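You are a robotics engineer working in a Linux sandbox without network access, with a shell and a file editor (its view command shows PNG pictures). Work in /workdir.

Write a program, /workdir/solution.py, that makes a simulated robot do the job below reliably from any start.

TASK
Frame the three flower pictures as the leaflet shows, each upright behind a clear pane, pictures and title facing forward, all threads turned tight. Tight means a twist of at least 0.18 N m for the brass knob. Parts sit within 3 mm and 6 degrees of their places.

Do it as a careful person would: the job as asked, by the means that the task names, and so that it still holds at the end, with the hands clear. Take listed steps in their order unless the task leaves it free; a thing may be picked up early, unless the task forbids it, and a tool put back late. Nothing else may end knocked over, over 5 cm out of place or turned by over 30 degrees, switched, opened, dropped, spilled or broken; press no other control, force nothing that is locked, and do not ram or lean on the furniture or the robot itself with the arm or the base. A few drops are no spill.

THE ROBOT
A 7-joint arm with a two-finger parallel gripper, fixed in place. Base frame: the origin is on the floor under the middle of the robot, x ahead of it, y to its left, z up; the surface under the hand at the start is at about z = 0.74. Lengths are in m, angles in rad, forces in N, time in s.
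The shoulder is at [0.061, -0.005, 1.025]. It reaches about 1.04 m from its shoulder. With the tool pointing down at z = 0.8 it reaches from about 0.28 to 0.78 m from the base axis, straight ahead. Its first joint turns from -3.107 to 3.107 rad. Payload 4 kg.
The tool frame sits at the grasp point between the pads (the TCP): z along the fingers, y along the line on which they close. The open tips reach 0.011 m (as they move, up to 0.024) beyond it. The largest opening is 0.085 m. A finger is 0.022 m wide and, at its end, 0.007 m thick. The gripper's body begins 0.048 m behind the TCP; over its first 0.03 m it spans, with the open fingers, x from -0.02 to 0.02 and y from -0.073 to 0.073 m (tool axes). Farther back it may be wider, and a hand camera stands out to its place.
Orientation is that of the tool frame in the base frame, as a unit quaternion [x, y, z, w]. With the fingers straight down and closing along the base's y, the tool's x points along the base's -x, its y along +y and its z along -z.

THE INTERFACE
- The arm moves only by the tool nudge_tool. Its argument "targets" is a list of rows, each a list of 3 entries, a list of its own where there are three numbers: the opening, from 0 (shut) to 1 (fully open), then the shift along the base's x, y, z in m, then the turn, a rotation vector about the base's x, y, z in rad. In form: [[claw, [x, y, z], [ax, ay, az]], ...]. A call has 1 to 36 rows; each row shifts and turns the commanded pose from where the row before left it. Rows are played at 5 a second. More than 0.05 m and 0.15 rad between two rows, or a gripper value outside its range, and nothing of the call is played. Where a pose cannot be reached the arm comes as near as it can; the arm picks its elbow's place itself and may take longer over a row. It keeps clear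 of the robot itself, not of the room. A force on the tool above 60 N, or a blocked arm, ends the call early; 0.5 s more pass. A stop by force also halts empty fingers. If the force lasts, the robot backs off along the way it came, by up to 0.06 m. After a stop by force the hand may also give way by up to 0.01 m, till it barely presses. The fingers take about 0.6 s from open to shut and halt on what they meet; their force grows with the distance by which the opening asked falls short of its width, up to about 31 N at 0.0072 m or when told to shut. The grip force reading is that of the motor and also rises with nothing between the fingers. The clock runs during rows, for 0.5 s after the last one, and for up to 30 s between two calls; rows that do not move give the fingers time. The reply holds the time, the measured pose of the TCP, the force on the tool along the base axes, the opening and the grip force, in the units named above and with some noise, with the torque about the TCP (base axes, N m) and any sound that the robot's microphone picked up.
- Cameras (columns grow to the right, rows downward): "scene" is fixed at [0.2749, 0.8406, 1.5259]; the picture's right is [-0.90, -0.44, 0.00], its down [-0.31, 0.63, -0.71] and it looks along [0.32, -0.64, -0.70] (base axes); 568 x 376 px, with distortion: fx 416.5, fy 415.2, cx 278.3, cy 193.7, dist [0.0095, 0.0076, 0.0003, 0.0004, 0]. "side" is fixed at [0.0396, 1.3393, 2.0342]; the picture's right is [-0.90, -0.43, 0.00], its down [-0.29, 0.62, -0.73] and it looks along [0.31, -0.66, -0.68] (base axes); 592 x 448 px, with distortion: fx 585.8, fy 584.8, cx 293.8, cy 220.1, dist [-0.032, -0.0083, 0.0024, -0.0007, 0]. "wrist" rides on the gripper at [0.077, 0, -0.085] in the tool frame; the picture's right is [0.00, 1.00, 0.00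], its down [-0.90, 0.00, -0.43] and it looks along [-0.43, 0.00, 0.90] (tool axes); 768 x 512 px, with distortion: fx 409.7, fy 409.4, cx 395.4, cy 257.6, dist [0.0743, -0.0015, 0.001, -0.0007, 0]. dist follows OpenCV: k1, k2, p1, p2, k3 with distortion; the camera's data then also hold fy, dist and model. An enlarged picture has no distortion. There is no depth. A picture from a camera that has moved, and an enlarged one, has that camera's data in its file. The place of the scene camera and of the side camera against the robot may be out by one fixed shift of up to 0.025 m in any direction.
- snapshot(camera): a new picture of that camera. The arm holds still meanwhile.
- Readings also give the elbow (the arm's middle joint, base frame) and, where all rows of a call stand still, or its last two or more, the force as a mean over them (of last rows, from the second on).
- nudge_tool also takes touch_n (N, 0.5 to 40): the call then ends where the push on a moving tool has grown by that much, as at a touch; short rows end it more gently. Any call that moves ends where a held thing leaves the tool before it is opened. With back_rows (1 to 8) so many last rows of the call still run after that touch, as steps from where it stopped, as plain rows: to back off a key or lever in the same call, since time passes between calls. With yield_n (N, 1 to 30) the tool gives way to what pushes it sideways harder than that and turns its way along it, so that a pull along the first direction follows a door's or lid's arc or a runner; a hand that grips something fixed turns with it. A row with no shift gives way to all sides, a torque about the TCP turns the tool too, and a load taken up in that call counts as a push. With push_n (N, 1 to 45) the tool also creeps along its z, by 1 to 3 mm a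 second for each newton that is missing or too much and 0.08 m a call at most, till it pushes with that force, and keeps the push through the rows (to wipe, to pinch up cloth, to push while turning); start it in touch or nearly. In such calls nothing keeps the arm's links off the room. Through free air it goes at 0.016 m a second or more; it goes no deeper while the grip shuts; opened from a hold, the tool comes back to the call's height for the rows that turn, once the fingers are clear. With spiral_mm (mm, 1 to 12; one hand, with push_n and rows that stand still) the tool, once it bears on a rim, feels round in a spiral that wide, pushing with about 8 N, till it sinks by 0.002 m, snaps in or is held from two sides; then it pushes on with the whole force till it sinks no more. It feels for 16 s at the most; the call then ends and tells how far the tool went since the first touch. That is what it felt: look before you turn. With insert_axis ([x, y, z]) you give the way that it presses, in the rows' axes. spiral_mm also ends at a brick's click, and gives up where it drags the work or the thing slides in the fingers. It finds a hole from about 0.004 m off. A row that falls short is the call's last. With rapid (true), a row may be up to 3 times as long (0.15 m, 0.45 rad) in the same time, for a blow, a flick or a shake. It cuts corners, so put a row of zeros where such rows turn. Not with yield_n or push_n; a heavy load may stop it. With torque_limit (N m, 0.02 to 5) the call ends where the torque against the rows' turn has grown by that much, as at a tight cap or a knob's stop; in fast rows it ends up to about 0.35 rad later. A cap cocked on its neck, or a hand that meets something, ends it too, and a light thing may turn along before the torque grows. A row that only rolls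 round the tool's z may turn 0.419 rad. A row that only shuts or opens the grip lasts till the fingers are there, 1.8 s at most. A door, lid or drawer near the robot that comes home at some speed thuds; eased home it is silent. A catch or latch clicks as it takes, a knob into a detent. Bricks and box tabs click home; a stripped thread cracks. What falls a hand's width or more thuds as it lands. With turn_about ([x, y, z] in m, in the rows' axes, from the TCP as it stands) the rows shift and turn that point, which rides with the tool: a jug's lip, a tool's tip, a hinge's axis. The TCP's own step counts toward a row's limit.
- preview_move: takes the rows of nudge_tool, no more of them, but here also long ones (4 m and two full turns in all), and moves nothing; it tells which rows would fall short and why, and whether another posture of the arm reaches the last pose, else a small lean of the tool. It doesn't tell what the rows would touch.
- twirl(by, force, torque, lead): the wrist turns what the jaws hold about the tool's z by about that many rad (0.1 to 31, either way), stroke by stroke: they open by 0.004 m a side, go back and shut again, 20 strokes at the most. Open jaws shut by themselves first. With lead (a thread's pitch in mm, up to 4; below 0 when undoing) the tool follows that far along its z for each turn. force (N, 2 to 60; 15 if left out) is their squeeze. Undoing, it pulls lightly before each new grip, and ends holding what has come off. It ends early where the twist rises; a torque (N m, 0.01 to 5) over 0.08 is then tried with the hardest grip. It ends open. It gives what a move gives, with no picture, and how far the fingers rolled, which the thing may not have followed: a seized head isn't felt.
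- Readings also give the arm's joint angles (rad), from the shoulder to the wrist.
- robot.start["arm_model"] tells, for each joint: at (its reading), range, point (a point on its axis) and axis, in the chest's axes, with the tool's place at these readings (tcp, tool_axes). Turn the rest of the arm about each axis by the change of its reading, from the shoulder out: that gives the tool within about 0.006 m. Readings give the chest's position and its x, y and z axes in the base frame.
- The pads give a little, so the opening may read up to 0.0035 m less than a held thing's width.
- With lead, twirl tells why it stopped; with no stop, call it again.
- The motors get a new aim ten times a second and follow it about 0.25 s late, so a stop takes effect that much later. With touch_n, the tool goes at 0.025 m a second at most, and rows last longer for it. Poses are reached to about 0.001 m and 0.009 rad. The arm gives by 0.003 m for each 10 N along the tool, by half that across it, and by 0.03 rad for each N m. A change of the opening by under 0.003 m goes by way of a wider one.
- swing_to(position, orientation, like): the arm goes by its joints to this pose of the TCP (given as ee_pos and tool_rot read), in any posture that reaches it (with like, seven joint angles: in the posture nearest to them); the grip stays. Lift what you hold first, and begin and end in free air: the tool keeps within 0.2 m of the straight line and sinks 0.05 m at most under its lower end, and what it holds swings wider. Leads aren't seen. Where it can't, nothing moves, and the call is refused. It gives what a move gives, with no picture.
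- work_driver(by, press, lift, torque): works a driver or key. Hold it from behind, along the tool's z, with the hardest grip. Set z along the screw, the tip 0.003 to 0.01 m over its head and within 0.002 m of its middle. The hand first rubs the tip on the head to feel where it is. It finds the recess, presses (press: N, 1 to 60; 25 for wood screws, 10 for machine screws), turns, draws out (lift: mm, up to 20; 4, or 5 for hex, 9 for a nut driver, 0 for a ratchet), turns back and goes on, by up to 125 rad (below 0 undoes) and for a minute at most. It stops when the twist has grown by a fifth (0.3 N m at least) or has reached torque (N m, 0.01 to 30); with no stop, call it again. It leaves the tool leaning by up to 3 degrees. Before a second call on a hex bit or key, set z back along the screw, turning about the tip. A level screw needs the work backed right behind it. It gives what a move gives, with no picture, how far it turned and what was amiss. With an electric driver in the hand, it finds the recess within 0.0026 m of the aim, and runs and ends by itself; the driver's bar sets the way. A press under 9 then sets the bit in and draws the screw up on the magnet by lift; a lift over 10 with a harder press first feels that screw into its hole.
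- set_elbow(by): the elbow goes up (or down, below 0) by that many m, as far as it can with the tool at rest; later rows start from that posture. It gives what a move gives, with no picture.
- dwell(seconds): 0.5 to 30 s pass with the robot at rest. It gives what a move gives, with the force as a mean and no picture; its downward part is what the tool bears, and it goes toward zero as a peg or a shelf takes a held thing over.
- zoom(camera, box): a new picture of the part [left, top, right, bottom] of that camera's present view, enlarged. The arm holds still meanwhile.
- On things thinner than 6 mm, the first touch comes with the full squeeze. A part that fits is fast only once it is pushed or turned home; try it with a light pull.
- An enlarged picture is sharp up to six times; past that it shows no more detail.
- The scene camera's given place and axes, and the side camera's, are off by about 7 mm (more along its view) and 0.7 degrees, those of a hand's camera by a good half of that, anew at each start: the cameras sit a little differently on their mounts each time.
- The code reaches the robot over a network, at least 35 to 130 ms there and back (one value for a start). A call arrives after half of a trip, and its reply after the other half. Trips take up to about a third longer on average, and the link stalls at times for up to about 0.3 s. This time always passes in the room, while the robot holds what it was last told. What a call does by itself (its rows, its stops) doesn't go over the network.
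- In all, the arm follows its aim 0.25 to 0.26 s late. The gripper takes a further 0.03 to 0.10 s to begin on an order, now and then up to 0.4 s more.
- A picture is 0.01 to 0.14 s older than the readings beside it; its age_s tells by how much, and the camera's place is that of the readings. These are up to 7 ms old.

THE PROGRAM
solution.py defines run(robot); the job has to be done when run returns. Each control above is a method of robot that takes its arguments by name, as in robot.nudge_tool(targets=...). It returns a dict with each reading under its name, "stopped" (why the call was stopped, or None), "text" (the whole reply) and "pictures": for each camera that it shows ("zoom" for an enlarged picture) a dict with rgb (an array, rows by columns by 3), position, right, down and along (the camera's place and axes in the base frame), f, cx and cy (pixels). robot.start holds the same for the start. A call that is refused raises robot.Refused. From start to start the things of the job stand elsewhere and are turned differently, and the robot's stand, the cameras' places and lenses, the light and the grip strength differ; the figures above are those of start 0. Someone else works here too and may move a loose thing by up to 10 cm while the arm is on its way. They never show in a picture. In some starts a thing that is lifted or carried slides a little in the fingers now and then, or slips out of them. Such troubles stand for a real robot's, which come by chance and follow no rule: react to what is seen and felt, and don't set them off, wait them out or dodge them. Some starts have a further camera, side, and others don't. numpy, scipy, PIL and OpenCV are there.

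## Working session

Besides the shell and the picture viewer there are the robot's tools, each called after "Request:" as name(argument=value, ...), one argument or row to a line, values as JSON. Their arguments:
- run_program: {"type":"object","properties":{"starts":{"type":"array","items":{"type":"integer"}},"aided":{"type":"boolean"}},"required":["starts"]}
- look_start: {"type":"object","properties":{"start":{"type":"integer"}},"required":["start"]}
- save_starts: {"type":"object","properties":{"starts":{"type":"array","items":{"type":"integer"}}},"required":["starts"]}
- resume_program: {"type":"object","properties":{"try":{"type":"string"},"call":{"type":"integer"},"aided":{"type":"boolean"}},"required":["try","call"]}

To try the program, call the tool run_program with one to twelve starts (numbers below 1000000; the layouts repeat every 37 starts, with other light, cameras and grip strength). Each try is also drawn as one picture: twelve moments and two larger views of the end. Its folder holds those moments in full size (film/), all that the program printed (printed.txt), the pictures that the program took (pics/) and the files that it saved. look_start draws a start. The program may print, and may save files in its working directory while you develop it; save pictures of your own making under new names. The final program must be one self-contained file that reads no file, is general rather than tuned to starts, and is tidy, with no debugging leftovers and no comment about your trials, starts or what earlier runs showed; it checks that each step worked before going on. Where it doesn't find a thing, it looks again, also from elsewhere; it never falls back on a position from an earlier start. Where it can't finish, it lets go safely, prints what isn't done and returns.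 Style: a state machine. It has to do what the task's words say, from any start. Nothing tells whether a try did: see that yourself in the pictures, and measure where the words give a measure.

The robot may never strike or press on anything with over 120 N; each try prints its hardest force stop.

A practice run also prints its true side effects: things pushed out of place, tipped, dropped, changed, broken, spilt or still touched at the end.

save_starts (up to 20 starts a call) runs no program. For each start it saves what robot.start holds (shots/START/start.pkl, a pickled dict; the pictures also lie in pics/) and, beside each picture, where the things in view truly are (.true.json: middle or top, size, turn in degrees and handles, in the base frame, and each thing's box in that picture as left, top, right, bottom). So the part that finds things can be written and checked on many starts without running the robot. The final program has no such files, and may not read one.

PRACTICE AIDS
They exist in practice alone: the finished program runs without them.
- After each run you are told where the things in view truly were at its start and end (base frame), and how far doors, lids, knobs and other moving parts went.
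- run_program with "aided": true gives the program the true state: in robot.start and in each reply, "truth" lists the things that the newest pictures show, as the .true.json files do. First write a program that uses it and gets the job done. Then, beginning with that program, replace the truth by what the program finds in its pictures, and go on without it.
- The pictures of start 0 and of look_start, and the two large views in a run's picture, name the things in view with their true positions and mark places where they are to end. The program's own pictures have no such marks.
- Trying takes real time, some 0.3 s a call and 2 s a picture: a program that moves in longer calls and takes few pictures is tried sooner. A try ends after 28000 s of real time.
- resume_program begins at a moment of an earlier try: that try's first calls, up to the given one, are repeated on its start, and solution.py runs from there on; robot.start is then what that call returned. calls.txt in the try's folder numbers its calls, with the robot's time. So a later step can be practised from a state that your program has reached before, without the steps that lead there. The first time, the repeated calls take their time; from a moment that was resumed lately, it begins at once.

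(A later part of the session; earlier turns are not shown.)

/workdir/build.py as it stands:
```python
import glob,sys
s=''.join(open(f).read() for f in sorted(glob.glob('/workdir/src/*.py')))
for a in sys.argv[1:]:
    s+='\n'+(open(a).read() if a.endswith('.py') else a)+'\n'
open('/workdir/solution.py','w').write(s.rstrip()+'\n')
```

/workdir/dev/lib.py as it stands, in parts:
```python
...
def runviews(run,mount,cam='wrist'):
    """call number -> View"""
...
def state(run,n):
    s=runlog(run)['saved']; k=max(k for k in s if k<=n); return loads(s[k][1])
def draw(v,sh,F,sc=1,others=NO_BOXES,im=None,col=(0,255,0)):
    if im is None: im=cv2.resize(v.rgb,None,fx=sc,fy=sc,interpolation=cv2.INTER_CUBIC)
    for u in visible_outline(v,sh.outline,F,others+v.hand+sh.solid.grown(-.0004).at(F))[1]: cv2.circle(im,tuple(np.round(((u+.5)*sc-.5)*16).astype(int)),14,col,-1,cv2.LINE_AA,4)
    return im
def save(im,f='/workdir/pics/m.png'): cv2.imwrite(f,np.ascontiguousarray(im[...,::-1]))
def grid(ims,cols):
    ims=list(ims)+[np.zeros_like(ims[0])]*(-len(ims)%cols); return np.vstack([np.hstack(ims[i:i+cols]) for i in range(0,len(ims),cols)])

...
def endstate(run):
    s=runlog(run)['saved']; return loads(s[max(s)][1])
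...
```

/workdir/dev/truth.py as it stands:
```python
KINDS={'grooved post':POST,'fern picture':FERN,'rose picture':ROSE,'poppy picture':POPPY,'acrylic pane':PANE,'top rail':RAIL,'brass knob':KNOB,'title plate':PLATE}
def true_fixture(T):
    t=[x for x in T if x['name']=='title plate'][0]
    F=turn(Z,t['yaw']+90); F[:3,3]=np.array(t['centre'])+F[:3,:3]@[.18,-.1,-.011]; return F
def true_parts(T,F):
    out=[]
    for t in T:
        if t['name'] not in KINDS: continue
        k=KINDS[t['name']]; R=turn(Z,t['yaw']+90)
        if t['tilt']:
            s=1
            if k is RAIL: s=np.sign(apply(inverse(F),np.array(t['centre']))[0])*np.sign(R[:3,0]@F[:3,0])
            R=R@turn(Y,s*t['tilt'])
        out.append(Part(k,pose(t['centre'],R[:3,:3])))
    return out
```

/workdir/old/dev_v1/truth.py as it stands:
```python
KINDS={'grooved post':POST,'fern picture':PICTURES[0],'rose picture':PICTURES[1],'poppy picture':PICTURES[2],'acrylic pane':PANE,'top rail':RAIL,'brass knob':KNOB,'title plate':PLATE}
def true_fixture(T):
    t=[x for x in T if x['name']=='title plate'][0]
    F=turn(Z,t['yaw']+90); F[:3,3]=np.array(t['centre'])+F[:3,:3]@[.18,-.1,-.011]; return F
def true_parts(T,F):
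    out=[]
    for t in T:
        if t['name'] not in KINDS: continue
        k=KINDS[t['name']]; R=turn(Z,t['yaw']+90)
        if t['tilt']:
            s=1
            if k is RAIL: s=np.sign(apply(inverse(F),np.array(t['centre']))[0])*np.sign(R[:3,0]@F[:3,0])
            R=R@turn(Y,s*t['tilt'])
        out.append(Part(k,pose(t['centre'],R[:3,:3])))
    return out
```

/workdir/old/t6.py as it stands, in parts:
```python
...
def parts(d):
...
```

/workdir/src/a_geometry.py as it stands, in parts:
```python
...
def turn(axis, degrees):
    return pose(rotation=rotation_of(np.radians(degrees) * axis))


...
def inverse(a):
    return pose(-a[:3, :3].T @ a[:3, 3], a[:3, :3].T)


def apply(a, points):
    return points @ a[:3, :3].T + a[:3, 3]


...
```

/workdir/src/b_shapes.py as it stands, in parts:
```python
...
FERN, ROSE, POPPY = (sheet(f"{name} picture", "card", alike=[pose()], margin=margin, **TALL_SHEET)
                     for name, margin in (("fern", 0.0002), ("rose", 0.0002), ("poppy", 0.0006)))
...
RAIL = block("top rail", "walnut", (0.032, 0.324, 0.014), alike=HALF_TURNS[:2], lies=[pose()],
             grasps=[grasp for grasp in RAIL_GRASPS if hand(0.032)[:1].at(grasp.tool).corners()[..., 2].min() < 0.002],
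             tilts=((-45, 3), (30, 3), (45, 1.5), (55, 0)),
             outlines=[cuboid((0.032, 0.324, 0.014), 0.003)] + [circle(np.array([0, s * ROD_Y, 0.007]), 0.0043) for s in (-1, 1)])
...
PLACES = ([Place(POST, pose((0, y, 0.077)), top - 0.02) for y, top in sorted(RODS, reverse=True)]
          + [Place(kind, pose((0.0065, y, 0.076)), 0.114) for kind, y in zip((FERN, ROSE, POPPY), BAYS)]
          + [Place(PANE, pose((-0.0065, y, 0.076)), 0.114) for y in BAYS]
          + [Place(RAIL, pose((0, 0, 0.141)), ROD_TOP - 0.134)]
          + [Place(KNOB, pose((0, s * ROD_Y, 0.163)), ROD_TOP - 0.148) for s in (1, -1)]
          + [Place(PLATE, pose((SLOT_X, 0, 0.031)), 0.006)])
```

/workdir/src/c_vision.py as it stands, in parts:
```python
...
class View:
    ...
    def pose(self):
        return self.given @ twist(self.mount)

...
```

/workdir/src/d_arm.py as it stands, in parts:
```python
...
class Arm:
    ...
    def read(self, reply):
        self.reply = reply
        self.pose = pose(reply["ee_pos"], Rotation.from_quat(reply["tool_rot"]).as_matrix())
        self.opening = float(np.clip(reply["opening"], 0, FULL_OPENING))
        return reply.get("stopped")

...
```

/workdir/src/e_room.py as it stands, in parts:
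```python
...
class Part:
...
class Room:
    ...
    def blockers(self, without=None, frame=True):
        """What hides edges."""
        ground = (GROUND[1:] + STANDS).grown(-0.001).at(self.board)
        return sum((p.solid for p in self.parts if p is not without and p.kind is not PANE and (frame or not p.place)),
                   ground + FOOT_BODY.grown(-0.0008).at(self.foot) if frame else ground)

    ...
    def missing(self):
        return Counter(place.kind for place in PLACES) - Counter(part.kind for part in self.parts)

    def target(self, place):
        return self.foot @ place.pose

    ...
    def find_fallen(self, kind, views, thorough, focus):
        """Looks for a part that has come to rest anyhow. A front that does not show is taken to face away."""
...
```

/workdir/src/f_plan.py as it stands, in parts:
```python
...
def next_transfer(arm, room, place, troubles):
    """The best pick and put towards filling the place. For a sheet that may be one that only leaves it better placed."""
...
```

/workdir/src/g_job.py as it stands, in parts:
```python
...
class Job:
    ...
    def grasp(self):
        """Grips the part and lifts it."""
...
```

```bash
cd /workdir && grep -n "SETBACK\|poppy" runs/022_start12/notes.txt | tail -12 | cut -c1-260; cat > /tmp/x.py <<'EOF'
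exec(open('dev/lib.py').read())
LOUD=0
run='022_start16'
S=endstate(run); V=runviews(run,S['arm'].mount); r=S['room']
ks=[k for k in V if k>394]
print(ks)
tr=[x for k in ks for x in V[k].truth if 'rail' in x['name']][0]; print(tr['centre'],apply(inverse(r.board),np.array(tr['centre'])))
S0=state(run,396); print(S0['focus'])
for n in (6,8,10):
    r=endstate(run)['room']; r.doubtful=[]
    t0=time.time(); r.find_fallen(RAIL,[V[k] for k in ks[:n]],False,S0['focus']); print(n,time.time()-t0,r.missing())
    if not r.missing():
        p=r.parts[-1]; t0=time.time(); t=next_transfer(S['arm'],r,PLACES[10],[]); print(time.time()-t0, t and (t.grasp.tilt,t.grasp.width,t.cost,t.place,(inverse(r.board)@t.target)[:3]))
        ims=[draw(V[k],RAIL,p.pose,1,r.blockers(p)) for k in ks[:4]]; save(grid(ims,2)); break
EOF
python /tmp/x.py
```

```text
324:#502 t1180 not found: poppy picture
327:#518 t1224 fallen poppy picture [(np.float64(0.99), np.True_, array([ 0.017, -0.092,  0.082]), array([ 0., -0.,  1.])), (np.float64(0.82), np.True_, array([ 0.023, -0.095,  0.082]), array([ 0.11, -0.06,  0.99])), (np.float64(0.45), np.False_, array([ 0.025
329:#518 t1224 SETBACK in choose there is no way to take the poppy picture
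333:#518 t1224 not found: poppy picture
336:#536 t1276 fallen poppy picture [(np.float64(1.0), np.True_, array([ 0.017, -0.092,  0.082]), array([ 0.  , -0.01,  1.  ])), (np.float64(0.8), np.True_, array([ 0.024, -0.096,  0.082]), array([ 0.13, -0.08,  0.99])), (np.float64(0.68), np.False_, array([ 0
338:#536 t1276 SETBACK in choose there is no way to take the poppy picture
342:#536 t1276 not found: poppy picture
345:#552 t1318 fallen poppy picture [(np.float64(0.97), np.True_, array([ 0.017, -0.092,  0.082]), array([ 0., -0.,  1.])), (0.39, False, array([-0.054, -0.099,  0.063]), array([-0.13,  0.99,  0.01])), (0.38, False, array([ 0.021, -0.193,  0.076]), array([ 0.,
347:#552 t1318 SETBACK in choose there is no way to take the poppy picture
351:#552 t1318 not found: poppy picture
354:#568 t1362 fallen poppy picture [(np.float64(1.02), np.True_, array([ 0.017, -0.092,  0.082]), array([ 0.  , -0.01,  1.  ])), (np.float64(0.82), np.True_, array([ 0.024, -0.095,  0.082]), array([ 0.12, -0.07,  0.99])), (0.48, False, array([ 0.032, -0.086, 
356:#568 t1362 SETBACK in choose there is no way to take the poppy picture
[398, 401, 404, 407, 410, 413, 416, 420, 424, 428, 432, 435, 438, 441, 444, 447, 450, 453, 456, 459, 462, 465, 468, 471]
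[0.421, 0.308, 0.774] [-0.144  0.033  0.024]
[0.461 0.192 0.77 ]
 fallen top rail [(0.85, False, array([-0.144,  0.032,  0.023]), array([ 0.19,  0.08, -0.98])), (0.84, False, array([-0.144,  0.032,  0.024]), array([ 0.19,  0.08, -0.98])), (0.75, False, array([-0.144,  0.032,  0.023]), array([ 0.2 , -0.08,  0.98]))]
6 17.789456844329834 Counter()
1.5337600708007812 (55, 0.032, np.float64(1.9115810009576524), Place(kind=Kind(outline=array([[-0.016,  0.161, -0.007, ..., -1.   ,  0.   ,  0.   ],
       [-0.016,  0.158, -0.007, ..., -1.   ,  0.   ,  0.   ],
       [-0.016,  0.154, -0.007, ..., -1.   ,  0.   ,  0.   ],
       ...,
       [ 0.002,  0.14 ,  0.007, ...,  0.383,  0.   ,  0.   ],
       [ 0.003,  0.141,  0.007, ...,  0.707,  0.   ,  0.   ],
       [ 0.004,  0.142,  0.007, ...,  0.924,  0.   ,  0.   ]], shape=(528, 7)), solid=Boxes(middle=array([[0., 0., 0.]]), axes=array([[[1., 0., 0.],
        [0., 1., 0.],
        [0., 0., 1.]]]), half=array([[0.016, 0.162, 0.007]])), name='top rail', stuff='walnut', size=array([0.032, 0.324, 0.014]), grasps=[Grasp(tool=array([[ 0.   ,  1.   ,  0.   ,  0.   ],
       [-1.   ,  0.   , -0.   ,  0.   ],
       [-0.   ,  0.   ,  1.   , -0.015],
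       [ 0.   ,  0.   ,  0.   ,  1.   ]]), width=0.032, tilt=-180, cost=0.0, play=0.016, press=0.0), Grasp(tool=array([[ 0.   ,  1.   ,  0.   ,  0.   ],
       [-1.   ,  0.   , -0.   ,  0.   ],
       [-0.   ,  0.   ,  1.   , -0.019],
       [ 0.   ,  0.   ,  0.   ,  1.   ]]), width=0.032, tilt=-180, cost=0.2, play=0.016, press=0.0), Grasp(tool=array([[ 0.   ,  1.   ,  0.   ,  0.   ],
       [-1.   ,  0.   , -0.   ,  0.   ],
       [-0.   ,  0.   ,  1.   , -0.023],
       [ 0.   ,  0.   ,  0.   ,  1.   ]]), width=0.032, tilt=-180, cost=0.4, play=0.016, press=0.0), Grasp(tool=array([[ 0.   ,  1.   ,  0.   ,  0.   ],
       [-1.   ,  0.   , -0.   ,  0.   ],
       [-0.   ,  0.   ,  1.   , -0.026],
       [ 0.   ,  0.   ,  0.   ,  1.   ]]), width=0.032, tilt=-180, cost=1.0, play=0.016, press=0.0), Grasp(tool=array([[ 0.   ,  1.   ,  0.   ,  0.   ],
       [-1.   ,  0.   , -0.   , -0.03 ],
       [-0.   ,  0.   ,  1.   , -0.015],
       [ 0.   ,  0.   ,  0.   ,  1.   ]]), width=0.032, tilt=-180, cost=0.36, play=0.016, press=0.0), Grasp(tool=array([[ 0.   ,  1.   ,  0.   ,  0.   ],
       [-1.   ,  0.   , -0.   , -0.03 ],
       [-0.   ,  0.   ,  1.   , -0.019],
       [ 0.   ,  0.   ,  0.   ,  1.   ]]), width=0.032, tilt=-180, cost=0.56, play=0.016, press=0.0), Grasp(tool=array([[ 0.   ,  1.   ,  0.   ,  0.   ],
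       [-1.   ,  0.   , -0.   , -0.03 ],
       [-0.   ,  0.   ,  1.   , -0.023],
       [ 0.   ,  0.   ,  0.   ,  1.   ]]), width=0.032, tilt=-180, cost=0.76, play=0.016, press=0.0), Grasp(tool=array([[ 0.   ,  1.   ,  0.   ,  0.   ],
       [-1.   ,  0.   , -0.   , -0.03 ],
       [-0.   ,  0.   ,  1.   , -0.026],
       [ 0.   ,  0.   ,  0.   ,  1.   ]]), width=0.032, tilt=-180, cost=1.3599999999999999, play=0.016, press=0.0), Grasp(tool=array([[ 0.   ,  1.   ,  0.   ,  0.   ],
       [-1.   ,  0.   , -0.   ,  0.03 ],
       [-0.   ,  0.   ,  1.   , -0.015],
       [ 0.   ,  0.   ,  0.   ,  1.   ]]), width=0.032, tilt=-180, cost=0.36, play=0.016, press=0.0), Grasp(tool=array([[ 0.   ,  1.   ,  0.   ,  0.   ],
       [-1.   ,  0.   , -0.   ,  0.03 ],
       [-0.   ,  0.   ,  1.   , -0.019],
       [ 0.   ,  0.   ,  0.   ,  1.   ]]), width=0.032, tilt=-180, cost=0.56, play=0.016, press=0.0), Grasp(tool=array([[ 0.   ,  1.   ,  0.   ,  0.   ],
       [-1.   ,  0.   , -0.   ,  0.03 ],
       [-0.   ,  0.   ,  1.   , -0.023],
       [ 0.   ,  0.   ,  0.   ,  1.   ]]), width=0.032, tilt=-180, cost=0.76, play=0.016, press=0.0), Grasp(tool=array([[ 0.   ,  1.   ,  0.   ,  0.   ],
       [-1.   ,  0.   , -0.   ,  0.03 ],
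       [-0.   ,  0.   ,  1.   , -0.026],
       [ 0.   ,  0.   ,  0.   ,  1.   ]]), width=0.032, tilt=-180, cost=1.3599999999999999, play=0.016, press=0.0), Grasp(tool=array([[ 0.   ,  1.   ,  0.   ,  0.   ],
       [-1.   ,  0.   , -0.   , -0.06 ],
       [-0.   ,  0.   ,  1.   , -0.015],
       [ 0.   ,  0.   ,  0.   ,  1.   ]]), width=0.032, tilt=-180, cost=0.72, play=0.016, press=0.0), Grasp(tool=array([[ 0.   ,  1.   ,  0.   ,  0.   ],
       [-1.   ,  0.   , -0.   , -0.06 ],
       [-0.   ,  0.   ,  1.   , -0.019],
       [ 0.   ,  0.   ,  0.   ,  1.   ]]), width=0.032, tilt=-180, cost=0.9199999999999999, play=0.016, press=0.0), Grasp(tool=array([[ 0.   ,  1.   ,  0.   ,  0.   ],
       [-1.   ,  0.   , -0.   , -0.06 ],
       [-0.   ,  0.   ,  1.   , -0.023],
       [ 0.   ,  0.   ,  0.   ,  1.   ]]), width=0.032, tilt=-180, cost=1.12, play=0.016, press=0.0), Grasp(tool=array([[ 0.   ,  1.   ,  0.   ,  0.   ],
       [-1.   ,  0.   , -0.   , -0.06 ],
       [-0.   ,  0.   ,  1.   , -0.026],
       [ 0.   ,  0.   ,  0.   ,  1.   ]]), width=0.032, tilt=-180, cost=1.72, play=0.016, press=0.0), Grasp(tool=array([[ 0.   ,  1.   ,  0.   ,  0.   ],
       [-1.   ,  0.   , -0.   ,  0.06 ],
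       [-0.   ,  0.   ,  1.   , -0.015],
       [ 0.   ,  0.   ,  0.   ,  1.   ]]), width=0.032, tilt=-180, cost=0.72, play=0.016, press=0.0), Grasp(tool=array([[ 0.   ,  1.   ,  0.   ,  0.   ],
       [-1.   ,  0.   , -0.   ,  0.06 ],
       [-0.   ,  0.   ,  1.   , -0.019],
       [ 0.   ,  0.   ,  0.   ,  1.   ]]), width=0.032, tilt=-180, cost=0.9199999999999999, play=0.016, press=0.0), Grasp(tool=array([[ 0.   ,  1.   ,  0.   ,  0.   ],
       [-1.   ,  0.   , -0.   ,  0.06 ],
       [-0.   ,  0.   ,  1.   , -0.023],
       [ 0.   ,  0.   ,  0.   ,  1.   ]]), width=0.032, tilt=-180, cost=1.12, play=0.016, press=0.0), Grasp(tool=array([[ 0.   ,  1.   ,  0.   ,  0.   ],
       [-1.   ,  0.   , -0.   ,  0.06 ],
       [-0.   ,  0.   ,  1.   , -0.026],
       [ 0.   ,  0.   ,  0.   ,  1.   ]]), width=0.032, tilt=-180, cost=1.72, play=0.016, press=0.0), Grasp(tool=array([[ 0.   , -1.   ,  0.   ,  0.   ],
       [ 1.   ,  0.   ,  0.   , -0.   ],
       [-0.   ,  0.   ,  1.   , -0.015],
       [ 0.   ,  0.   ,  0.   ,  1.   ]]), width=0.032, tilt=-180, cost=0.0, play=0.016, press=0.0), Grasp(tool=array([[ 0.   , -1.   ,  0.   ,  0.   ],
       [ 1.   ,  0.   ,  0.   , -0.   ],
       [-0.   ,  0.   ,  1.   , -0.019],
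       [ 0.   ,  0.   ,  0.   ,  1.   ]]), width=0.032, tilt=-180, cost=0.2, play=0.016, press=0.0), Grasp(tool=array([[ 0.   , -1.   ,  0.   ,  0.   ],
       [ 1.   ,  0.   ,  0.   , -0.   ],
       [-0.   ,  0.   ,  1.   , -0.023],
       [ 0.   ,  0.   ,  0.   ,  1.   ]]), width=0.032, tilt=-180, cost=0.4, play=0.016, press=0.0), Grasp(tool=array([[ 0.   , -1.   ,  0.   ,  0.   ],
       [ 1.   ,  0.   ,  0.   , -0.   ],
       [-0.   ,  0.   ,  1.   , -0.026],
       [ 0.   ,  0.   ,  0.   ,  1.   ]]), width=0.032, tilt=-180, cost=1.0, play=0.016, press=0.0), Grasp(tool=array([[ 0.   , -1.   ,  0.   ,  0.   ],
       [ 1.   ,  0.   ,  0.   , -0.03 ],
       [-0.   ,  0.   ,  1.   , -0.015],
       [ 0.   ,  0.   ,  0.   ,  1.   ]]), width=0.032, tilt=-180, cost=0.36, play=0.016, press=0.0), Grasp(tool=array([[ 0.   , -1.   ,  0.   ,  0.   ],
       [ 1.   ,  0.   ,  0.   , -0.03 ],
       [-0.   ,  0.   ,  1.   , -0.019],
       [ 0.   ,  0.   ,  0.   ,  1.   ]]), width=0.032, tilt=-180, cost=0.56, play=0.016, press=0.0), Grasp(tool=array([[ 0.   , -1.   ,  0.   ,  0.   ],
       [ 1.   ,  0.   ,  0.   , -0.03 ],
       [-0.   ,  0.   ,  1.   , -0.023],
       [ 0.   ,  0.   ,  0.   ,  1.   ]]), width=0.032, tilt=-180, cost=0.76, play=0.016, press=0.0), Grasp(tool=array([[ 0.   , -1.   ,  0.   ,  0.   ],
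       [ 1.   ,  0.   ,  0.   , -0.03 ],
       [-0.   ,  0.   ,  1.   , -0.026],
       [ 0.   ,  0.   ,  0.   ,  1.   ]]), width=0.032, tilt=-180, cost=1.3599999999999999, play=0.016, press=0.0), Grasp(tool=array([[ 0.   , -1.   ,  0.   ,  0.   ],
       [ 1.   ,  0.   ,  0.   ,  0.03 ],
       [-0.   ,  0.   ,  1.   , -0.015],
       [ 0.   ,  0.   ,  0.   ,  1.   ]]), width=0.032, tilt=-180, cost=0.36, play=0.016, press=0.0), Grasp(tool=array([[ 0.   , -1.   ,  0.   ,  0.   ],
       [ 1.   ,  0.   ,  0.   ,  0.03 ],
       [-0.   ,  0.   ,  1.   , -0.019],
       [ 0.   ,  0.   ,  0.   ,  1.   ]]), width=0.032, tilt=-180, cost=0.56, play=0.016, press=0.0), Grasp(tool=array([[ 0.   , -1.   ,  0.   ,  0.   ],
       [ 1.   ,  0.   ,  0.   ,  0.03 ],
       [-0.   ,  0.   ,  1.   , -0.023],
       [ 0.   ,  0.   ,  0.   ,  1.   ]]), width=0.032, tilt=-180, cost=0.76, play=0.016, press=0.0), Grasp(tool=array([[ 0.   , -1.   ,  0.   ,  0.   ],
       [ 1.   ,  0.   ,  0.   ,  0.03 ],
       [-0.   ,  0.   ,  1.   , -0.026],
       [ 0.   ,  0.   ,  0.   ,  1.   ]]), width=0.032, tilt=-180, cost=1.3599999999999999, play=0.016, press=0.0), Grasp(tool=array([[ 0.   , -1.   ,  0.   ,  0.   ],
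       [ 1.   ,  0.   ,  0.   , -0.06 ],
       [-0.   ,  0.   ,  1.   , -0.015],
       [ 0.   ,  0.   ,  0.   ,  1.   ]]), width=0.032, tilt=-180, cost=0.72, play=0.016, press=0.0), Grasp(tool=array([[ 0.   , -1.   ,  0.   ,  0.   ],
       [ 1.   ,  0.   ,  0.   , -0.06 ],
       [-0.   ,  0.   ,  1.   , -0.019],
       [ 0.   ,  0.   ,  0.   ,  1.   ]]), width=0.032, tilt=-180, cost=0.9199999999999999, play=0.016, press=0.0), Grasp(tool=array([[ 0.   , -1.   ,  0.   ,  0.   ],
       [ 1.   ,  0.   ,  0.   , -0.06 ],
       [-0.   ,  0.   ,  1.   , -0.023],
       [ 0.   ,  0.   ,  0.   ,  1.   ]]), width=0.032, tilt=-180, cost=1.12, play=0.016, press=0.0), Grasp(tool=array([[ 0.   , -1.   ,  0.   ,  0.   ],
       [ 1.   ,  0.   ,  0.   , -0.06 ],
       [-0.   ,  0.   ,  1.   , -0.026],
       [ 0.   ,  0.   ,  0.   ,  1.   ]]), width=0.032, tilt=-180, cost=1.72, play=0.016, press=0.0), Grasp(tool=array([[ 0.   , -1.   ,  0.   ,  0.   ],
       [ 1.   ,  0.   ,  0.   ,  0.06 ],
       [-0.   ,  0.   ,  1.   , -0.015],
       [ 0.   ,  0.   ,  0.   ,  1.   ]]), width=0.032, tilt=-180, cost=0.72, play=0.016, press=0.0), Grasp(tool=array([[ 0.   , -1.   ,  0.   ,  0.   ],
       [ 1.   ,  0.   ,  0.   ,  0.06 ],
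       [-0.   ,  0.   ,  1.   , -0.019],
       [ 0.   ,  0.   ,  0.   ,  1.   ]]), width=0.032, tilt=-180, cost=0.9199999999999999, play=0.016, press=0.0), Grasp(tool=array([[ 0.   , -1.   ,  0.   ,  0.   ],
       [ 1.   ,  0.   ,  0.   ,  0.06 ],
       [-0.   ,  0.   ,  1.   , -0.023],
       [ 0.   ,  0.   ,  0.   ,  1.   ]]), width=0.032, tilt=-180, cost=1.12, play=0.016, press=0.0), Grasp(tool=array([[ 0.   , -1.   ,  0.   ,  0.   ],
       [ 1.   ,  0.   ,  0.   ,  0.06 ],
       [-0.   ,  0.   ,  1.   , -0.026],
       [ 0.   ,  0.   ,  0.   ,  1.   ]]), width=0.032, tilt=-180, cost=1.72, play=0.016, press=0.0), Grasp(tool=array([[ 0.   ,  1.   ,  0.   ,  0.   ],
       [-0.996,  0.   , -0.087,  0.002],
       [-0.087,  0.   ,  0.996, -0.015],
       [ 0.   ,  0.   ,  0.   ,  1.   ]]), width=0.032, tilt=-175, cost=0.0, play=0.016, press=0.0), Grasp(tool=array([[ 0.   ,  1.   ,  0.   ,  0.   ],
       [-0.996,  0.   , -0.087,  0.002],
       [-0.087,  0.   ,  0.996, -0.019],
       [ 0.   ,  0.   ,  0.   ,  1.   ]]), width=0.032, tilt=-175, cost=0.2, play=0.016, press=0.0), Grasp(tool=array([[ 0.   ,  1.   ,  0.   ,  0.   ],
       [-0.996,  0.   , -0.087,  0.002],
       [-0.087,  0.   ,  0.996, -0.023],
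       [ 0.   ,  0.   ,  0.   ,  1.   ]]), width=0.032, tilt=-175, cost=0.4, play=0.016, press=0.0), Grasp(tool=array([[ 0.   ,  1.   ,  0.   ,  0.   ],
       [-0.996,  0.   , -0.087,  0.003],
       [-0.087,  0.   ,  0.996, -0.026],
       [ 0.   ,  0.   ,  0.   ,  1.   ]]), width=0.032, tilt=-175, cost=1.0, play=0.016, press=0.0), Grasp(tool=array([[ 0.   ,  1.   ,  0.   ,  0.   ],
       [-0.996,  0.   , -0.087, -0.028],
       [-0.087,  0.   ,  0.996, -0.015],
       [ 0.   ,  0.   ,  0.   ,  1.   ]]), width=0.032, tilt=-175, cost=0.36, play=0.016, press=0.0), Grasp(tool=array([[ 0.   ,  1.   ,  0.   ,  0.   ],
       [-0.996,  0.   , -0.087, -0.028],
       [-0.087,  0.   ,  0.996, -0.019],
       [ 0.   ,  0.   ,  0.   ,  1.   ]]), width=0.032, tilt=-175, cost=0.56, play=0.016, press=0.0), Grasp(tool=array([[ 0.   ,  1.   ,  0.   ,  0.   ],
       [-0.996,  0.   , -0.087, -0.028],
       [-0.087,  0.   ,  0.996, -0.023],
       [ 0.   ,  0.   ,  0.   ,  1.   ]]), width=0.032, tilt=-175, cost=0.76, play=0.016, press=0.0), Grasp(tool=array([[ 0.   ,  1.   ,  0.   ,  0.   ],
       [-0.996,  0.   , -0.087, -0.027],
       [-0.087,  0.   ,  0.996, -0.026],
       [ 0.   ,  0.   ,  0.   ,  1.   ]]), width=0.032, tilt=-175, cost=1.3599999999999999, play=0.016, press=0.0), Grasp(tool=array([[ 0.   ,  1.   ,  0.   ,  0.   ],
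       [-0.996,  0.   , -0.087,  0.032],
       [-0.087,  0.   ,  0.996, -0.015],
       [ 0.   ,  0.   ,  0.   ,  1.   ]]), width=0.032, tilt=-175, cost=0.36, play=0.016, press=0.0), Grasp(tool=array([[ 0.   ,  1.   ,  0.   ,  0.   ],
       [-0.996,  0.   , -0.087,  0.032],
       [-0.087,  0.   ,  0.996, -0.019],
       [ 0.   ,  0.   ,  0.   ,  1.   ]]), width=0.032, tilt=-175, cost=0.56, play=0.016, press=0.0), Grasp(tool=array([[ 0.   ,  1.   ,  0.   ,  0.   ],
       [-0.996,  0.   , -0.087,  0.032],
       [-0.087,  0.   ,  0.996, -0.023],
       [ 0.   ,  0.   ,  0.   ,  1.   ]]), width=0.032, tilt=-175, cost=0.76, play=0.016, press=0.0), Grasp(tool=array([[ 0.   ,  1.   ,  0.   ,  0.   ],
       [-0.996,  0.   , -0.087,  0.033],
       [-0.087,  0.   ,  0.996, -0.026],
       [ 0.   ,  0.   ,  0.   ,  1.   ]]), width=0.032, tilt=-175, cost=1.3599999999999999, play=0.016, press=0.0), Grasp(tool=array([[ 0.   ,  1.   ,  0.   ,  0.   ],
< truncated lines 183-7948 >
...,
       [ 0.   ,  0.   ,  0.   ,  1.   ]]), width=0.032, tilt=170, cost=0.0, play=0.016, press=0.0), Grasp(tool=array([[ 0.   , -1.   ,  0.   ,  0.   ],
       [ 0.985,  0.   , -0.174,  0.004],
       [ 0.174,  0.   ,  0.985, -0.019],
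       [ 0.   ,  0.   ,  0.   ,  1.   ]]), width=0.032, tilt=170, cost=0.2, play=0.016, press=0.0), Grasp(tool=array([[ 0.   , -1.   ,  0.   ,  0.   ],
       [ 0.985,  0.   , -0.174,  0.005],
       [ 0.174,  0.   ,  0.985, -0.023],
       [ 0.   ,  0.   ,  0.   ,  1.   ]]), width=0.032, tilt=170, cost=0.4, play=0.016, press=0.0), Grasp(tool=array([[ 0.   , -1.   ,  0.   ,  0.   ],
       [ 0.985,  0.   , -0.174,  0.005],
       [ 0.174,  0.   ,  0.985, -0.026],
       [ 0.   ,  0.   ,  0.   ,  1.   ]]), width=0.032, tilt=170, cost=1.0, play=0.016, press=0.0), Grasp(tool=array([[ 0.   , -1.   ,  0.   ,  0.   ],
       [ 0.985,  0.   , -0.174, -0.027],
       [ 0.174,  0.   ,  0.985, -0.015],
       [ 0.   ,  0.   ,  0.   ,  1.   ]]), width=0.032, tilt=170, cost=0.36, play=0.016, press=0.0), Grasp(tool=array([[ 0.   , -1.   ,  0.   ,  0.   ],
       [ 0.985,  0.   , -0.174, -0.026],
       [ 0.174,  0.   ,  0.985, -0.019],
       [ 0.   ,  0.   ,  0.   ,  1.   ]]), width=0.032, tilt=170, cost=0.56, play=0.016, press=0.0), Grasp(tool=array([[ 0.   , -1.   ,  0.   ,  0.   ],
       [ 0.985,  0.   , -0.174, -0.025],
       [ 0.174,  0.   ,  0.985, -0.023],
       [ 0.   ,  0.   ,  0.   ,  1.   ]]), width=0.032, tilt=170, cost=0.76, play=0.016, press=0.0), Grasp(tool=array([[ 0.   , -1.   ,  0.   ,  0.   ],
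       [ 0.985,  0.   , -0.174, -0.025],
       [ 0.174,  0.   ,  0.985, -0.026],
       [ 0.   ,  0.   ,  0.   ,  1.   ]]), width=0.032, tilt=170, cost=1.3599999999999999, play=0.016, press=0.0), Grasp(tool=array([[ 0.   , -1.   ,  0.   ,  0.   ],
       [ 0.985,  0.   , -0.174,  0.033],
       [ 0.174,  0.   ,  0.985, -0.015],
       [ 0.   ,  0.   ,  0.   ,  1.   ]]), width=0.032, tilt=170, cost=0.36, play=0.016, press=0.0), Grasp(tool=array([[ 0.   , -1.   ,  0.   ,  0.   ],
       [ 0.985,  0.   , -0.174,  0.034],
       [ 0.174,  0.   ,  0.985, -0.019],
       [ 0.   ,  0.   ,  0.   ,  1.   ]]), width=0.032, tilt=170, cost=0.56, play=0.016, press=0.0), Grasp(tool=array([[ 0.   , -1.   ,  0.   ,  0.   ],
       [ 0.985,  0.   , -0.174,  0.035],
       [ 0.174,  0.   ,  0.985, -0.023],
       [ 0.   ,  0.   ,  0.   ,  1.   ]]), width=0.032, tilt=170, cost=0.76, play=0.016, press=0.0), Grasp(tool=array([[ 0.   , -1.   ,  0.   ,  0.   ],
       [ 0.985,  0.   , -0.174,  0.035],
       [ 0.174,  0.   ,  0.985, -0.026],
       [ 0.   ,  0.   ,  0.   ,  1.   ]]), width=0.032, tilt=170, cost=1.3599999999999999, play=0.016, press=0.0), Grasp(tool=array([[ 0.   , -1.   ,  0.   ,  0.   ],
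       [ 0.985,  0.   , -0.174, -0.057],
       [ 0.174,  0.   ,  0.985, -0.015],
       [ 0.   ,  0.   ,  0.   ,  1.   ]]), width=0.032, tilt=170, cost=0.72, play=0.016, press=0.0), Grasp(tool=array([[ 0.   , -1.   ,  0.   ,  0.   ],
       [ 0.985,  0.   , -0.174, -0.056],
       [ 0.174,  0.   ,  0.985, -0.019],
       [ 0.   ,  0.   ,  0.   ,  1.   ]]), width=0.032, tilt=170, cost=0.9199999999999999, play=0.016, press=0.0), Grasp(tool=array([[ 0.   , -1.   ,  0.   ,  0.   ],
       [ 0.985,  0.   , -0.174, -0.055],
       [ 0.174,  0.   ,  0.985, -0.023],
       [ 0.   ,  0.   ,  0.   ,  1.   ]]), width=0.032, tilt=170, cost=1.12, play=0.016, press=0.0), Grasp(tool=array([[ 0.   , -1.   ,  0.   ,  0.   ],
       [ 0.985,  0.   , -0.174, -0.055],
       [ 0.174,  0.   ,  0.985, -0.026],
       [ 0.   ,  0.   ,  0.   ,  1.   ]]), width=0.032, tilt=170, cost=1.72, play=0.016, press=0.0), Grasp(tool=array([[ 0.   , -1.   ,  0.   ,  0.   ],
       [ 0.985,  0.   , -0.174,  0.063],
       [ 0.174,  0.   ,  0.985, -0.015],
       [ 0.   ,  0.   ,  0.   ,  1.   ]]), width=0.032, tilt=170, cost=0.72, play=0.016, press=0.0), Grasp(tool=array([[ 0.   , -1.   ,  0.   ,  0.   ],
       [ 0.985,  0.   , -0.174,  0.064],
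       [ 0.174,  0.   ,  0.985, -0.019],
       [ 0.   ,  0.   ,  0.   ,  1.   ]]), width=0.032, tilt=170, cost=0.9199999999999999, play=0.016, press=0.0), Grasp(tool=array([[ 0.   , -1.   ,  0.   ,  0.   ],
       [ 0.985,  0.   , -0.174,  0.065],
       [ 0.174,  0.   ,  0.985, -0.023],
       [ 0.   ,  0.   ,  0.   ,  1.   ]]), width=0.032, tilt=170, cost=1.12, play=0.016, press=0.0), Grasp(tool=array([[ 0.   , -1.   ,  0.   ,  0.   ],
       [ 0.985,  0.   , -0.174,  0.065],
       [ 0.174,  0.   ,  0.985, -0.026],
       [ 0.   ,  0.   ,  0.   ,  1.   ]]), width=0.032, tilt=170, cost=1.72, play=0.016, press=0.0), Grasp(tool=array([[ 0.   ,  1.   ,  0.   ,  0.   ],
       [-0.996,  0.   ,  0.087, -0.002],
       [ 0.087,  0.   ,  0.996, -0.015],
       [ 0.   ,  0.   ,  0.   ,  1.   ]]), width=0.032, tilt=175, cost=0.0, play=0.016, press=0.0), Grasp(tool=array([[ 0.   ,  1.   ,  0.   ,  0.   ],
       [-0.996,  0.   ,  0.087, -0.002],
       [ 0.087,  0.   ,  0.996, -0.019],
       [ 0.   ,  0.   ,  0.   ,  1.   ]]), width=0.032, tilt=175, cost=0.2, play=0.016, press=0.0), Grasp(tool=array([[ 0.   ,  1.   ,  0.   ,  0.   ],
       [-0.996,  0.   ,  0.087, -0.002],
       [ 0.087,  0.   ,  0.996, -0.023],
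       [ 0.   ,  0.   ,  0.   ,  1.   ]]), width=0.032, tilt=175, cost=0.4, play=0.016, press=0.0), Grasp(tool=array([[ 0.   ,  1.   ,  0.   ,  0.   ],
       [-0.996,  0.   ,  0.087, -0.003],
       [ 0.087,  0.   ,  0.996, -0.026],
       [ 0.   ,  0.   ,  0.   ,  1.   ]]), width=0.032, tilt=175, cost=1.0, play=0.016, press=0.0), Grasp(tool=array([[ 0.   ,  1.   ,  0.   ,  0.   ],
       [-0.996,  0.   ,  0.087, -0.032],
       [ 0.087,  0.   ,  0.996, -0.015],
       [ 0.   ,  0.   ,  0.   ,  1.   ]]), width=0.032, tilt=175, cost=0.36, play=0.016, press=0.0), Grasp(tool=array([[ 0.   ,  1.   ,  0.   ,  0.   ],
       [-0.996,  0.   ,  0.087, -0.032],
       [ 0.087,  0.   ,  0.996, -0.019],
       [ 0.   ,  0.   ,  0.   ,  1.   ]]), width=0.032, tilt=175, cost=0.56, play=0.016, press=0.0), Grasp(tool=array([[ 0.   ,  1.   ,  0.   ,  0.   ],
       [-0.996,  0.   ,  0.087, -0.032],
       [ 0.087,  0.   ,  0.996, -0.023],
       [ 0.   ,  0.   ,  0.   ,  1.   ]]), width=0.032, tilt=175, cost=0.76, play=0.016, press=0.0), Grasp(tool=array([[ 0.   ,  1.   ,  0.   ,  0.   ],
       [-0.996,  0.   ,  0.087, -0.033],
       [ 0.087,  0.   ,  0.996, -0.026],
       [ 0.   ,  0.   ,  0.   ,  1.   ]]), width=0.032, tilt=175, cost=1.3599999999999999, play=0.016, press=0.0), Grasp(tool=array([[ 0.   ,  1.   ,  0.   ,  0.   ],
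       [-0.996,  0.   ,  0.087,  0.028],
       [ 0.087,  0.   ,  0.996, -0.015],
       [ 0.   ,  0.   ,  0.   ,  1.   ]]), width=0.032, tilt=175, cost=0.36, play=0.016, press=0.0), Grasp(tool=array([[ 0.   ,  1.   ,  0.   ,  0.   ],
       [-0.996,  0.   ,  0.087,  0.028],
       [ 0.087,  0.   ,  0.996, -0.019],
       [ 0.   ,  0.   ,  0.   ,  1.   ]]), width=0.032, tilt=175, cost=0.56, play=0.016, press=0.0), Grasp(tool=array([[ 0.   ,  1.   ,  0.   ,  0.   ],
       [-0.996,  0.   ,  0.087,  0.028],
       [ 0.087,  0.   ,  0.996, -0.023],
       [ 0.   ,  0.   ,  0.   ,  1.   ]]), width=0.032, tilt=175, cost=0.76, play=0.016, press=0.0), Grasp(tool=array([[ 0.   ,  1.   ,  0.   ,  0.   ],
       [-0.996,  0.   ,  0.087,  0.027],
       [ 0.087,  0.   ,  0.996, -0.026],
       [ 0.   ,  0.   ,  0.   ,  1.   ]]), width=0.032, tilt=175, cost=1.3599999999999999, play=0.016, press=0.0), Grasp(tool=array([[ 0.   ,  1.   ,  0.   ,  0.   ],
       [-0.996,  0.   ,  0.087, -0.062],
       [ 0.087,  0.   ,  0.996, -0.015],
       [ 0.   ,  0.   ,  0.   ,  1.   ]]), width=0.032, tilt=175, cost=0.72, play=0.016, press=0.0), Grasp(tool=array([[ 0.   ,  1.   ,  0.   ,  0.   ],
       [-0.996,  0.   ,  0.087, -0.062],
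       [ 0.087,  0.   ,  0.996, -0.019],
       [ 0.   ,  0.   ,  0.   ,  1.   ]]), width=0.032, tilt=175, cost=0.9199999999999999, play=0.016, press=0.0), Grasp(tool=array([[ 0.   ,  1.   ,  0.   ,  0.   ],
       [-0.996,  0.   ,  0.087, -0.062],
       [ 0.087,  0.   ,  0.996, -0.023],
       [ 0.   ,  0.   ,  0.   ,  1.   ]]), width=0.032, tilt=175, cost=1.12, play=0.016, press=0.0), Grasp(tool=array([[ 0.   ,  1.   ,  0.   ,  0.   ],
       [-0.996,  0.   ,  0.087, -0.063],
       [ 0.087,  0.   ,  0.996, -0.026],
       [ 0.   ,  0.   ,  0.   ,  1.   ]]), width=0.032, tilt=175, cost=1.72, play=0.016, press=0.0), Grasp(tool=array([[ 0.   ,  1.   ,  0.   ,  0.   ],
       [-0.996,  0.   ,  0.087,  0.058],
       [ 0.087,  0.   ,  0.996, -0.015],
       [ 0.   ,  0.   ,  0.   ,  1.   ]]), width=0.032, tilt=175, cost=0.72, play=0.016, press=0.0), Grasp(tool=array([[ 0.   ,  1.   ,  0.   ,  0.   ],
       [-0.996,  0.   ,  0.087,  0.058],
       [ 0.087,  0.   ,  0.996, -0.019],
       [ 0.   ,  0.   ,  0.   ,  1.   ]]), width=0.032, tilt=175, cost=0.9199999999999999, play=0.016, press=0.0), Grasp(tool=array([[ 0.   ,  1.   ,  0.   ,  0.   ],
       [-0.996,  0.   ,  0.087,  0.058],
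       [ 0.087,  0.   ,  0.996, -0.023],
       [ 0.   ,  0.   ,  0.   ,  1.   ]]), width=0.032, tilt=175, cost=1.12, play=0.016, press=0.0), Grasp(tool=array([[ 0.   ,  1.   ,  0.   ,  0.   ],
       [-0.996,  0.   ,  0.087,  0.057],
       [ 0.087,  0.   ,  0.996, -0.026],
       [ 0.   ,  0.   ,  0.   ,  1.   ]]), width=0.032, tilt=175, cost=1.72, play=0.016, press=0.0), Grasp(tool=array([[ 0.   , -1.   ,  0.   ,  0.   ],
       [ 0.996,  0.   , -0.087,  0.002],
       [ 0.087,  0.   ,  0.996, -0.015],
       [ 0.   ,  0.   ,  0.   ,  1.   ]]), width=0.032, tilt=175, cost=0.0, play=0.016, press=0.0), Grasp(tool=array([[ 0.   , -1.   ,  0.   ,  0.   ],
       [ 0.996,  0.   , -0.087,  0.002],
       [ 0.087,  0.   ,  0.996, -0.019],
       [ 0.   ,  0.   ,  0.   ,  1.   ]]), width=0.032, tilt=175, cost=0.2, play=0.016, press=0.0), Grasp(tool=array([[ 0.   , -1.   ,  0.   ,  0.   ],
       [ 0.996,  0.   , -0.087,  0.002],
       [ 0.087,  0.   ,  0.996, -0.023],
       [ 0.   ,  0.   ,  0.   ,  1.   ]]), width=0.032, tilt=175, cost=0.4, play=0.016, press=0.0), Grasp(tool=array([[ 0.   , -1.   ,  0.   ,  0.   ],
       [ 0.996,  0.   , -0.087,  0.003],
       [ 0.087,  0.   ,  0.996, -0.026],
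       [ 0.   ,  0.   ,  0.   ,  1.   ]]), width=0.032, tilt=175, cost=1.0, play=0.016, press=0.0), Grasp(tool=array([[ 0.   , -1.   ,  0.   ,  0.   ],
       [ 0.996,  0.   , -0.087, -0.028],
       [ 0.087,  0.   ,  0.996, -0.015],
       [ 0.   ,  0.   ,  0.   ,  1.   ]]), width=0.032, tilt=175, cost=0.36, play=0.016, press=0.0), Grasp(tool=array([[ 0.   , -1.   ,  0.   ,  0.   ],
       [ 0.996,  0.   , -0.087, -0.028],
       [ 0.087,  0.   ,  0.996, -0.019],
       [ 0.   ,  0.   ,  0.   ,  1.   ]]), width=0.032, tilt=175, cost=0.56, play=0.016, press=0.0), Grasp(tool=array([[ 0.   , -1.   ,  0.   ,  0.   ],
       [ 0.996,  0.   , -0.087, -0.028],
       [ 0.087,  0.   ,  0.996, -0.023],
       [ 0.   ,  0.   ,  0.   ,  1.   ]]), width=0.032, tilt=175, cost=0.76, play=0.016, press=0.0), Grasp(tool=array([[ 0.   , -1.   ,  0.   ,  0.   ],
       [ 0.996,  0.   , -0.087, -0.027],
       [ 0.087,  0.   ,  0.996, -0.026],
       [ 0.   ,  0.   ,  0.   ,  1.   ]]), width=0.032, tilt=175, cost=1.3599999999999999, play=0.016, press=0.0), Grasp(tool=array([[ 0.   , -1.   ,  0.   ,  0.   ],
       [ 0.996,  0.   , -0.087,  0.032],
       [ 0.087,  0.   ,  0.996, -0.015],
       [ 0.   ,  0.   ,  0.   ,  1.   ]]), width=0.032, tilt=175, cost=0.36, play=0.016, press=0.0), Grasp(tool=array([[ 0.   , -1.   ,  0.   ,  0.   ],
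       [ 0.996,  0.   , -0.087,  0.032],
       [ 0.087,  0.   ,  0.996, -0.019],
       [ 0.   ,  0.   ,  0.   ,  1.   ]]), width=0.032, tilt=175, cost=0.56, play=0.016, press=0.0), Grasp(tool=array([[ 0.   , -1.   ,  0.   ,  0.   ],
       [ 0.996,  0.   , -0.087,  0.032],
       [ 0.087,  0.   ,  0.996, -0.023],
       [ 0.   ,  0.   ,  0.   ,  1.   ]]), width=0.032, tilt=175, cost=0.76, play=0.016, press=0.0), Grasp(tool=array([[ 0.   , -1.   ,  0.   ,  0.   ],
       [ 0.996,  0.   , -0.087,  0.033],
       [ 0.087,  0.   ,  0.996, -0.026],
       [ 0.   ,  0.   ,  0.   ,  1.   ]]), width=0.032, tilt=175, cost=1.3599999999999999, play=0.016, press=0.0), Grasp(tool=array([[ 0.   , -1.   ,  0.   ,  0.   ],
       [ 0.996,  0.   , -0.087, -0.058],
       [ 0.087,  0.   ,  0.996, -0.015],
       [ 0.   ,  0.   ,  0.   ,  1.   ]]), width=0.032, tilt=175, cost=0.72, play=0.016, press=0.0), Grasp(tool=array([[ 0.   , -1.   ,  0.   ,  0.   ],
       [ 0.996,  0.   , -0.087, -0.058],
       [ 0.087,  0.   ,  0.996, -0.019],
       [ 0.   ,  0.   ,  0.   ,  1.   ]]), width=0.032, tilt=175, cost=0.9199999999999999, play=0.016, press=0.0), Grasp(tool=array([[ 0.   , -1.   ,  0.   ,  0.   ],
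       [ 0.996,  0.   , -0.087, -0.058],
       [ 0.087,  0.   ,  0.996, -0.023],
       [ 0.   ,  0.   ,  0.   ,  1.   ]]), width=0.032, tilt=175, cost=1.12, play=0.016, press=0.0), Grasp(tool=array([[ 0.   , -1.   ,  0.   ,  0.   ],
       [ 0.996,  0.   , -0.087, -0.057],
       [ 0.087,  0.   ,  0.996, -0.026],
       [ 0.   ,  0.   ,  0.   ,  1.   ]]), width=0.032, tilt=175, cost=1.72, play=0.016, press=0.0), Grasp(tool=array([[ 0.   , -1.   ,  0.   ,  0.   ],
       [ 0.996,  0.   , -0.087,  0.062],
       [ 0.087,  0.   ,  0.996, -0.015],
       [ 0.   ,  0.   ,  0.   ,  1.   ]]), width=0.032, tilt=175, cost=0.72, play=0.016, press=0.0), Grasp(tool=array([[ 0.   , -1.   ,  0.   ,  0.   ],
       [ 0.996,  0.   , -0.087,  0.062],
       [ 0.087,  0.   ,  0.996, -0.019],
       [ 0.   ,  0.   ,  0.   ,  1.   ]]), width=0.032, tilt=175, cost=0.9199999999999999, play=0.016, press=0.0), Grasp(tool=array([[ 0.   , -1.   ,  0.   ,  0.   ],
       [ 0.996,  0.   , -0.087,  0.062],
       [ 0.087,  0.   ,  0.996, -0.023],
       [ 0.   ,  0.   ,  0.   ,  1.   ]]), width=0.032, tilt=175, cost=1.12, play=0.016, press=0.0), Grasp(tool=array([[ 0.   , -1.   ,  0.   ,  0.   ],
       [ 0.996,  0.   , -0.087,  0.063],
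       [ 0.087,  0.   ,  0.996, -0.026],
       [ 0.   ,  0.   ,  0.   ,  1.   ]]), width=0.032, tilt=175, cost=1.72, play=0.016, press=0.0)], tilts=((-45, 3), (30, 3), (45, 1.5), (55, 0)), alike=[array([[1., 0., 0., 0.],
       [0., 1., 0., 0.],
       [0., 0., 1., 0.],
       [0., 0., 0., 1.]]), array([[-1., -0.,  0.,  0.],
       [ 0., -1.,  0.,  0.],
       [ 0.,  0.,  1.,  0.],
       [ 0.,  0.,  0.,  1.]])], lies=[array([[1., 0., 0., 0.],
       [0., 1., 0., 0.],
       [0., 0., 1., 0.],
       [0., 0., 0., 1.]])], stands=(), slot_depth=0.0, fall=0.0), pose=array([[1.   , 0.   , 0.   , 0.   ],
       [0.   , 1.   , 0.   , 0.   ],
       [0.   , 0.   , 1.   , 0.141],
       [0.   , 0.   , 0.   , 1.   ]]), entry=0.023999999999999994), array([[ 1.   , -0.   , -0.   ,  0.   ],
       [-0.   ,  1.   , -0.   ,  0.   ],
       [-0.   , -0.   ,  1.   ,  0.141]]))
```

```bash
cd /workdir && cat > /tmp/x.py <<'EOF'
exec(open('dev/lib.py').read())
QUIET=1
S=endstate('022_start12'); r=S['room']
for flip in (pose(),turn(Z,180)):
    r.parts=[p for p in r.parts if p.kind is not POPPY]
    r.parts.append(Part(POPPY,r.board@pose((0.017,-.092,.082))@flip))
    for step in range(3):
        t0=time.time()
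        t=next_transfer(S['arm'],r,PLACES[6],[])
        print(round(time.time()-t0), t and (t.grasp.tilt,t.grasp.width,t.cost,t.place is not None,(inverse(r.board)@t.target)[:3,3],t.target[2,:3], (inverse(r.board)@t.pick)[:3,2:].T))
        if t is None or t.place: break
        t.part.pose=t.target
EOF
python /tmp/x.py
```

```text
2 (inf, np.float64(0.003), np.float64(5.054308055589552), False, array([-0.18 ,  0.27 ,  0.056]), array([-0.,  0.,  1.]), array([[-0.   ,  0.   , -1.   ],
       [ 0.017, -0.092,  0.151]]))
0 (60, 0.081, np.float64(0.42930805558955265), True, array([ 0.006, -0.096,  0.076]), array([-0.,  0.,  1.]), array([[ 0.866, -0.   , -0.5  ],
       [-0.185,  0.27 ,  0.11 ]]))
2 (inf, np.float64(0.003), np.float64(5.2302345133858745), False, array([-0.18 ,  0.27 ,  0.056]), array([-0.,  0.,  1.]), array([[-0.   ,  0.   , -1.   ],
       [ 0.017, -0.092,  0.151]]))
0 (60, 0.081, np.float64(0.42930805558955265), True, array([ 0.006, -0.096,  0.076]), array([-0.,  0.,  1.]), array([[ 0.866, -0.   , -0.5  ],
       [-0.185,  0.27 ,  0.11 ]]))
```

```bash
cd /workdir && cp -r src old/src_023 && python build.py dev/truth.py dev/harness.py "ONLY=[0,1,2,3,4,5,6]" LIMIT=2000 dev/run2.py dev/drops.py "DROPS=[4,5,6]" && python -c "import solution"
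```

```text
(no output)
```

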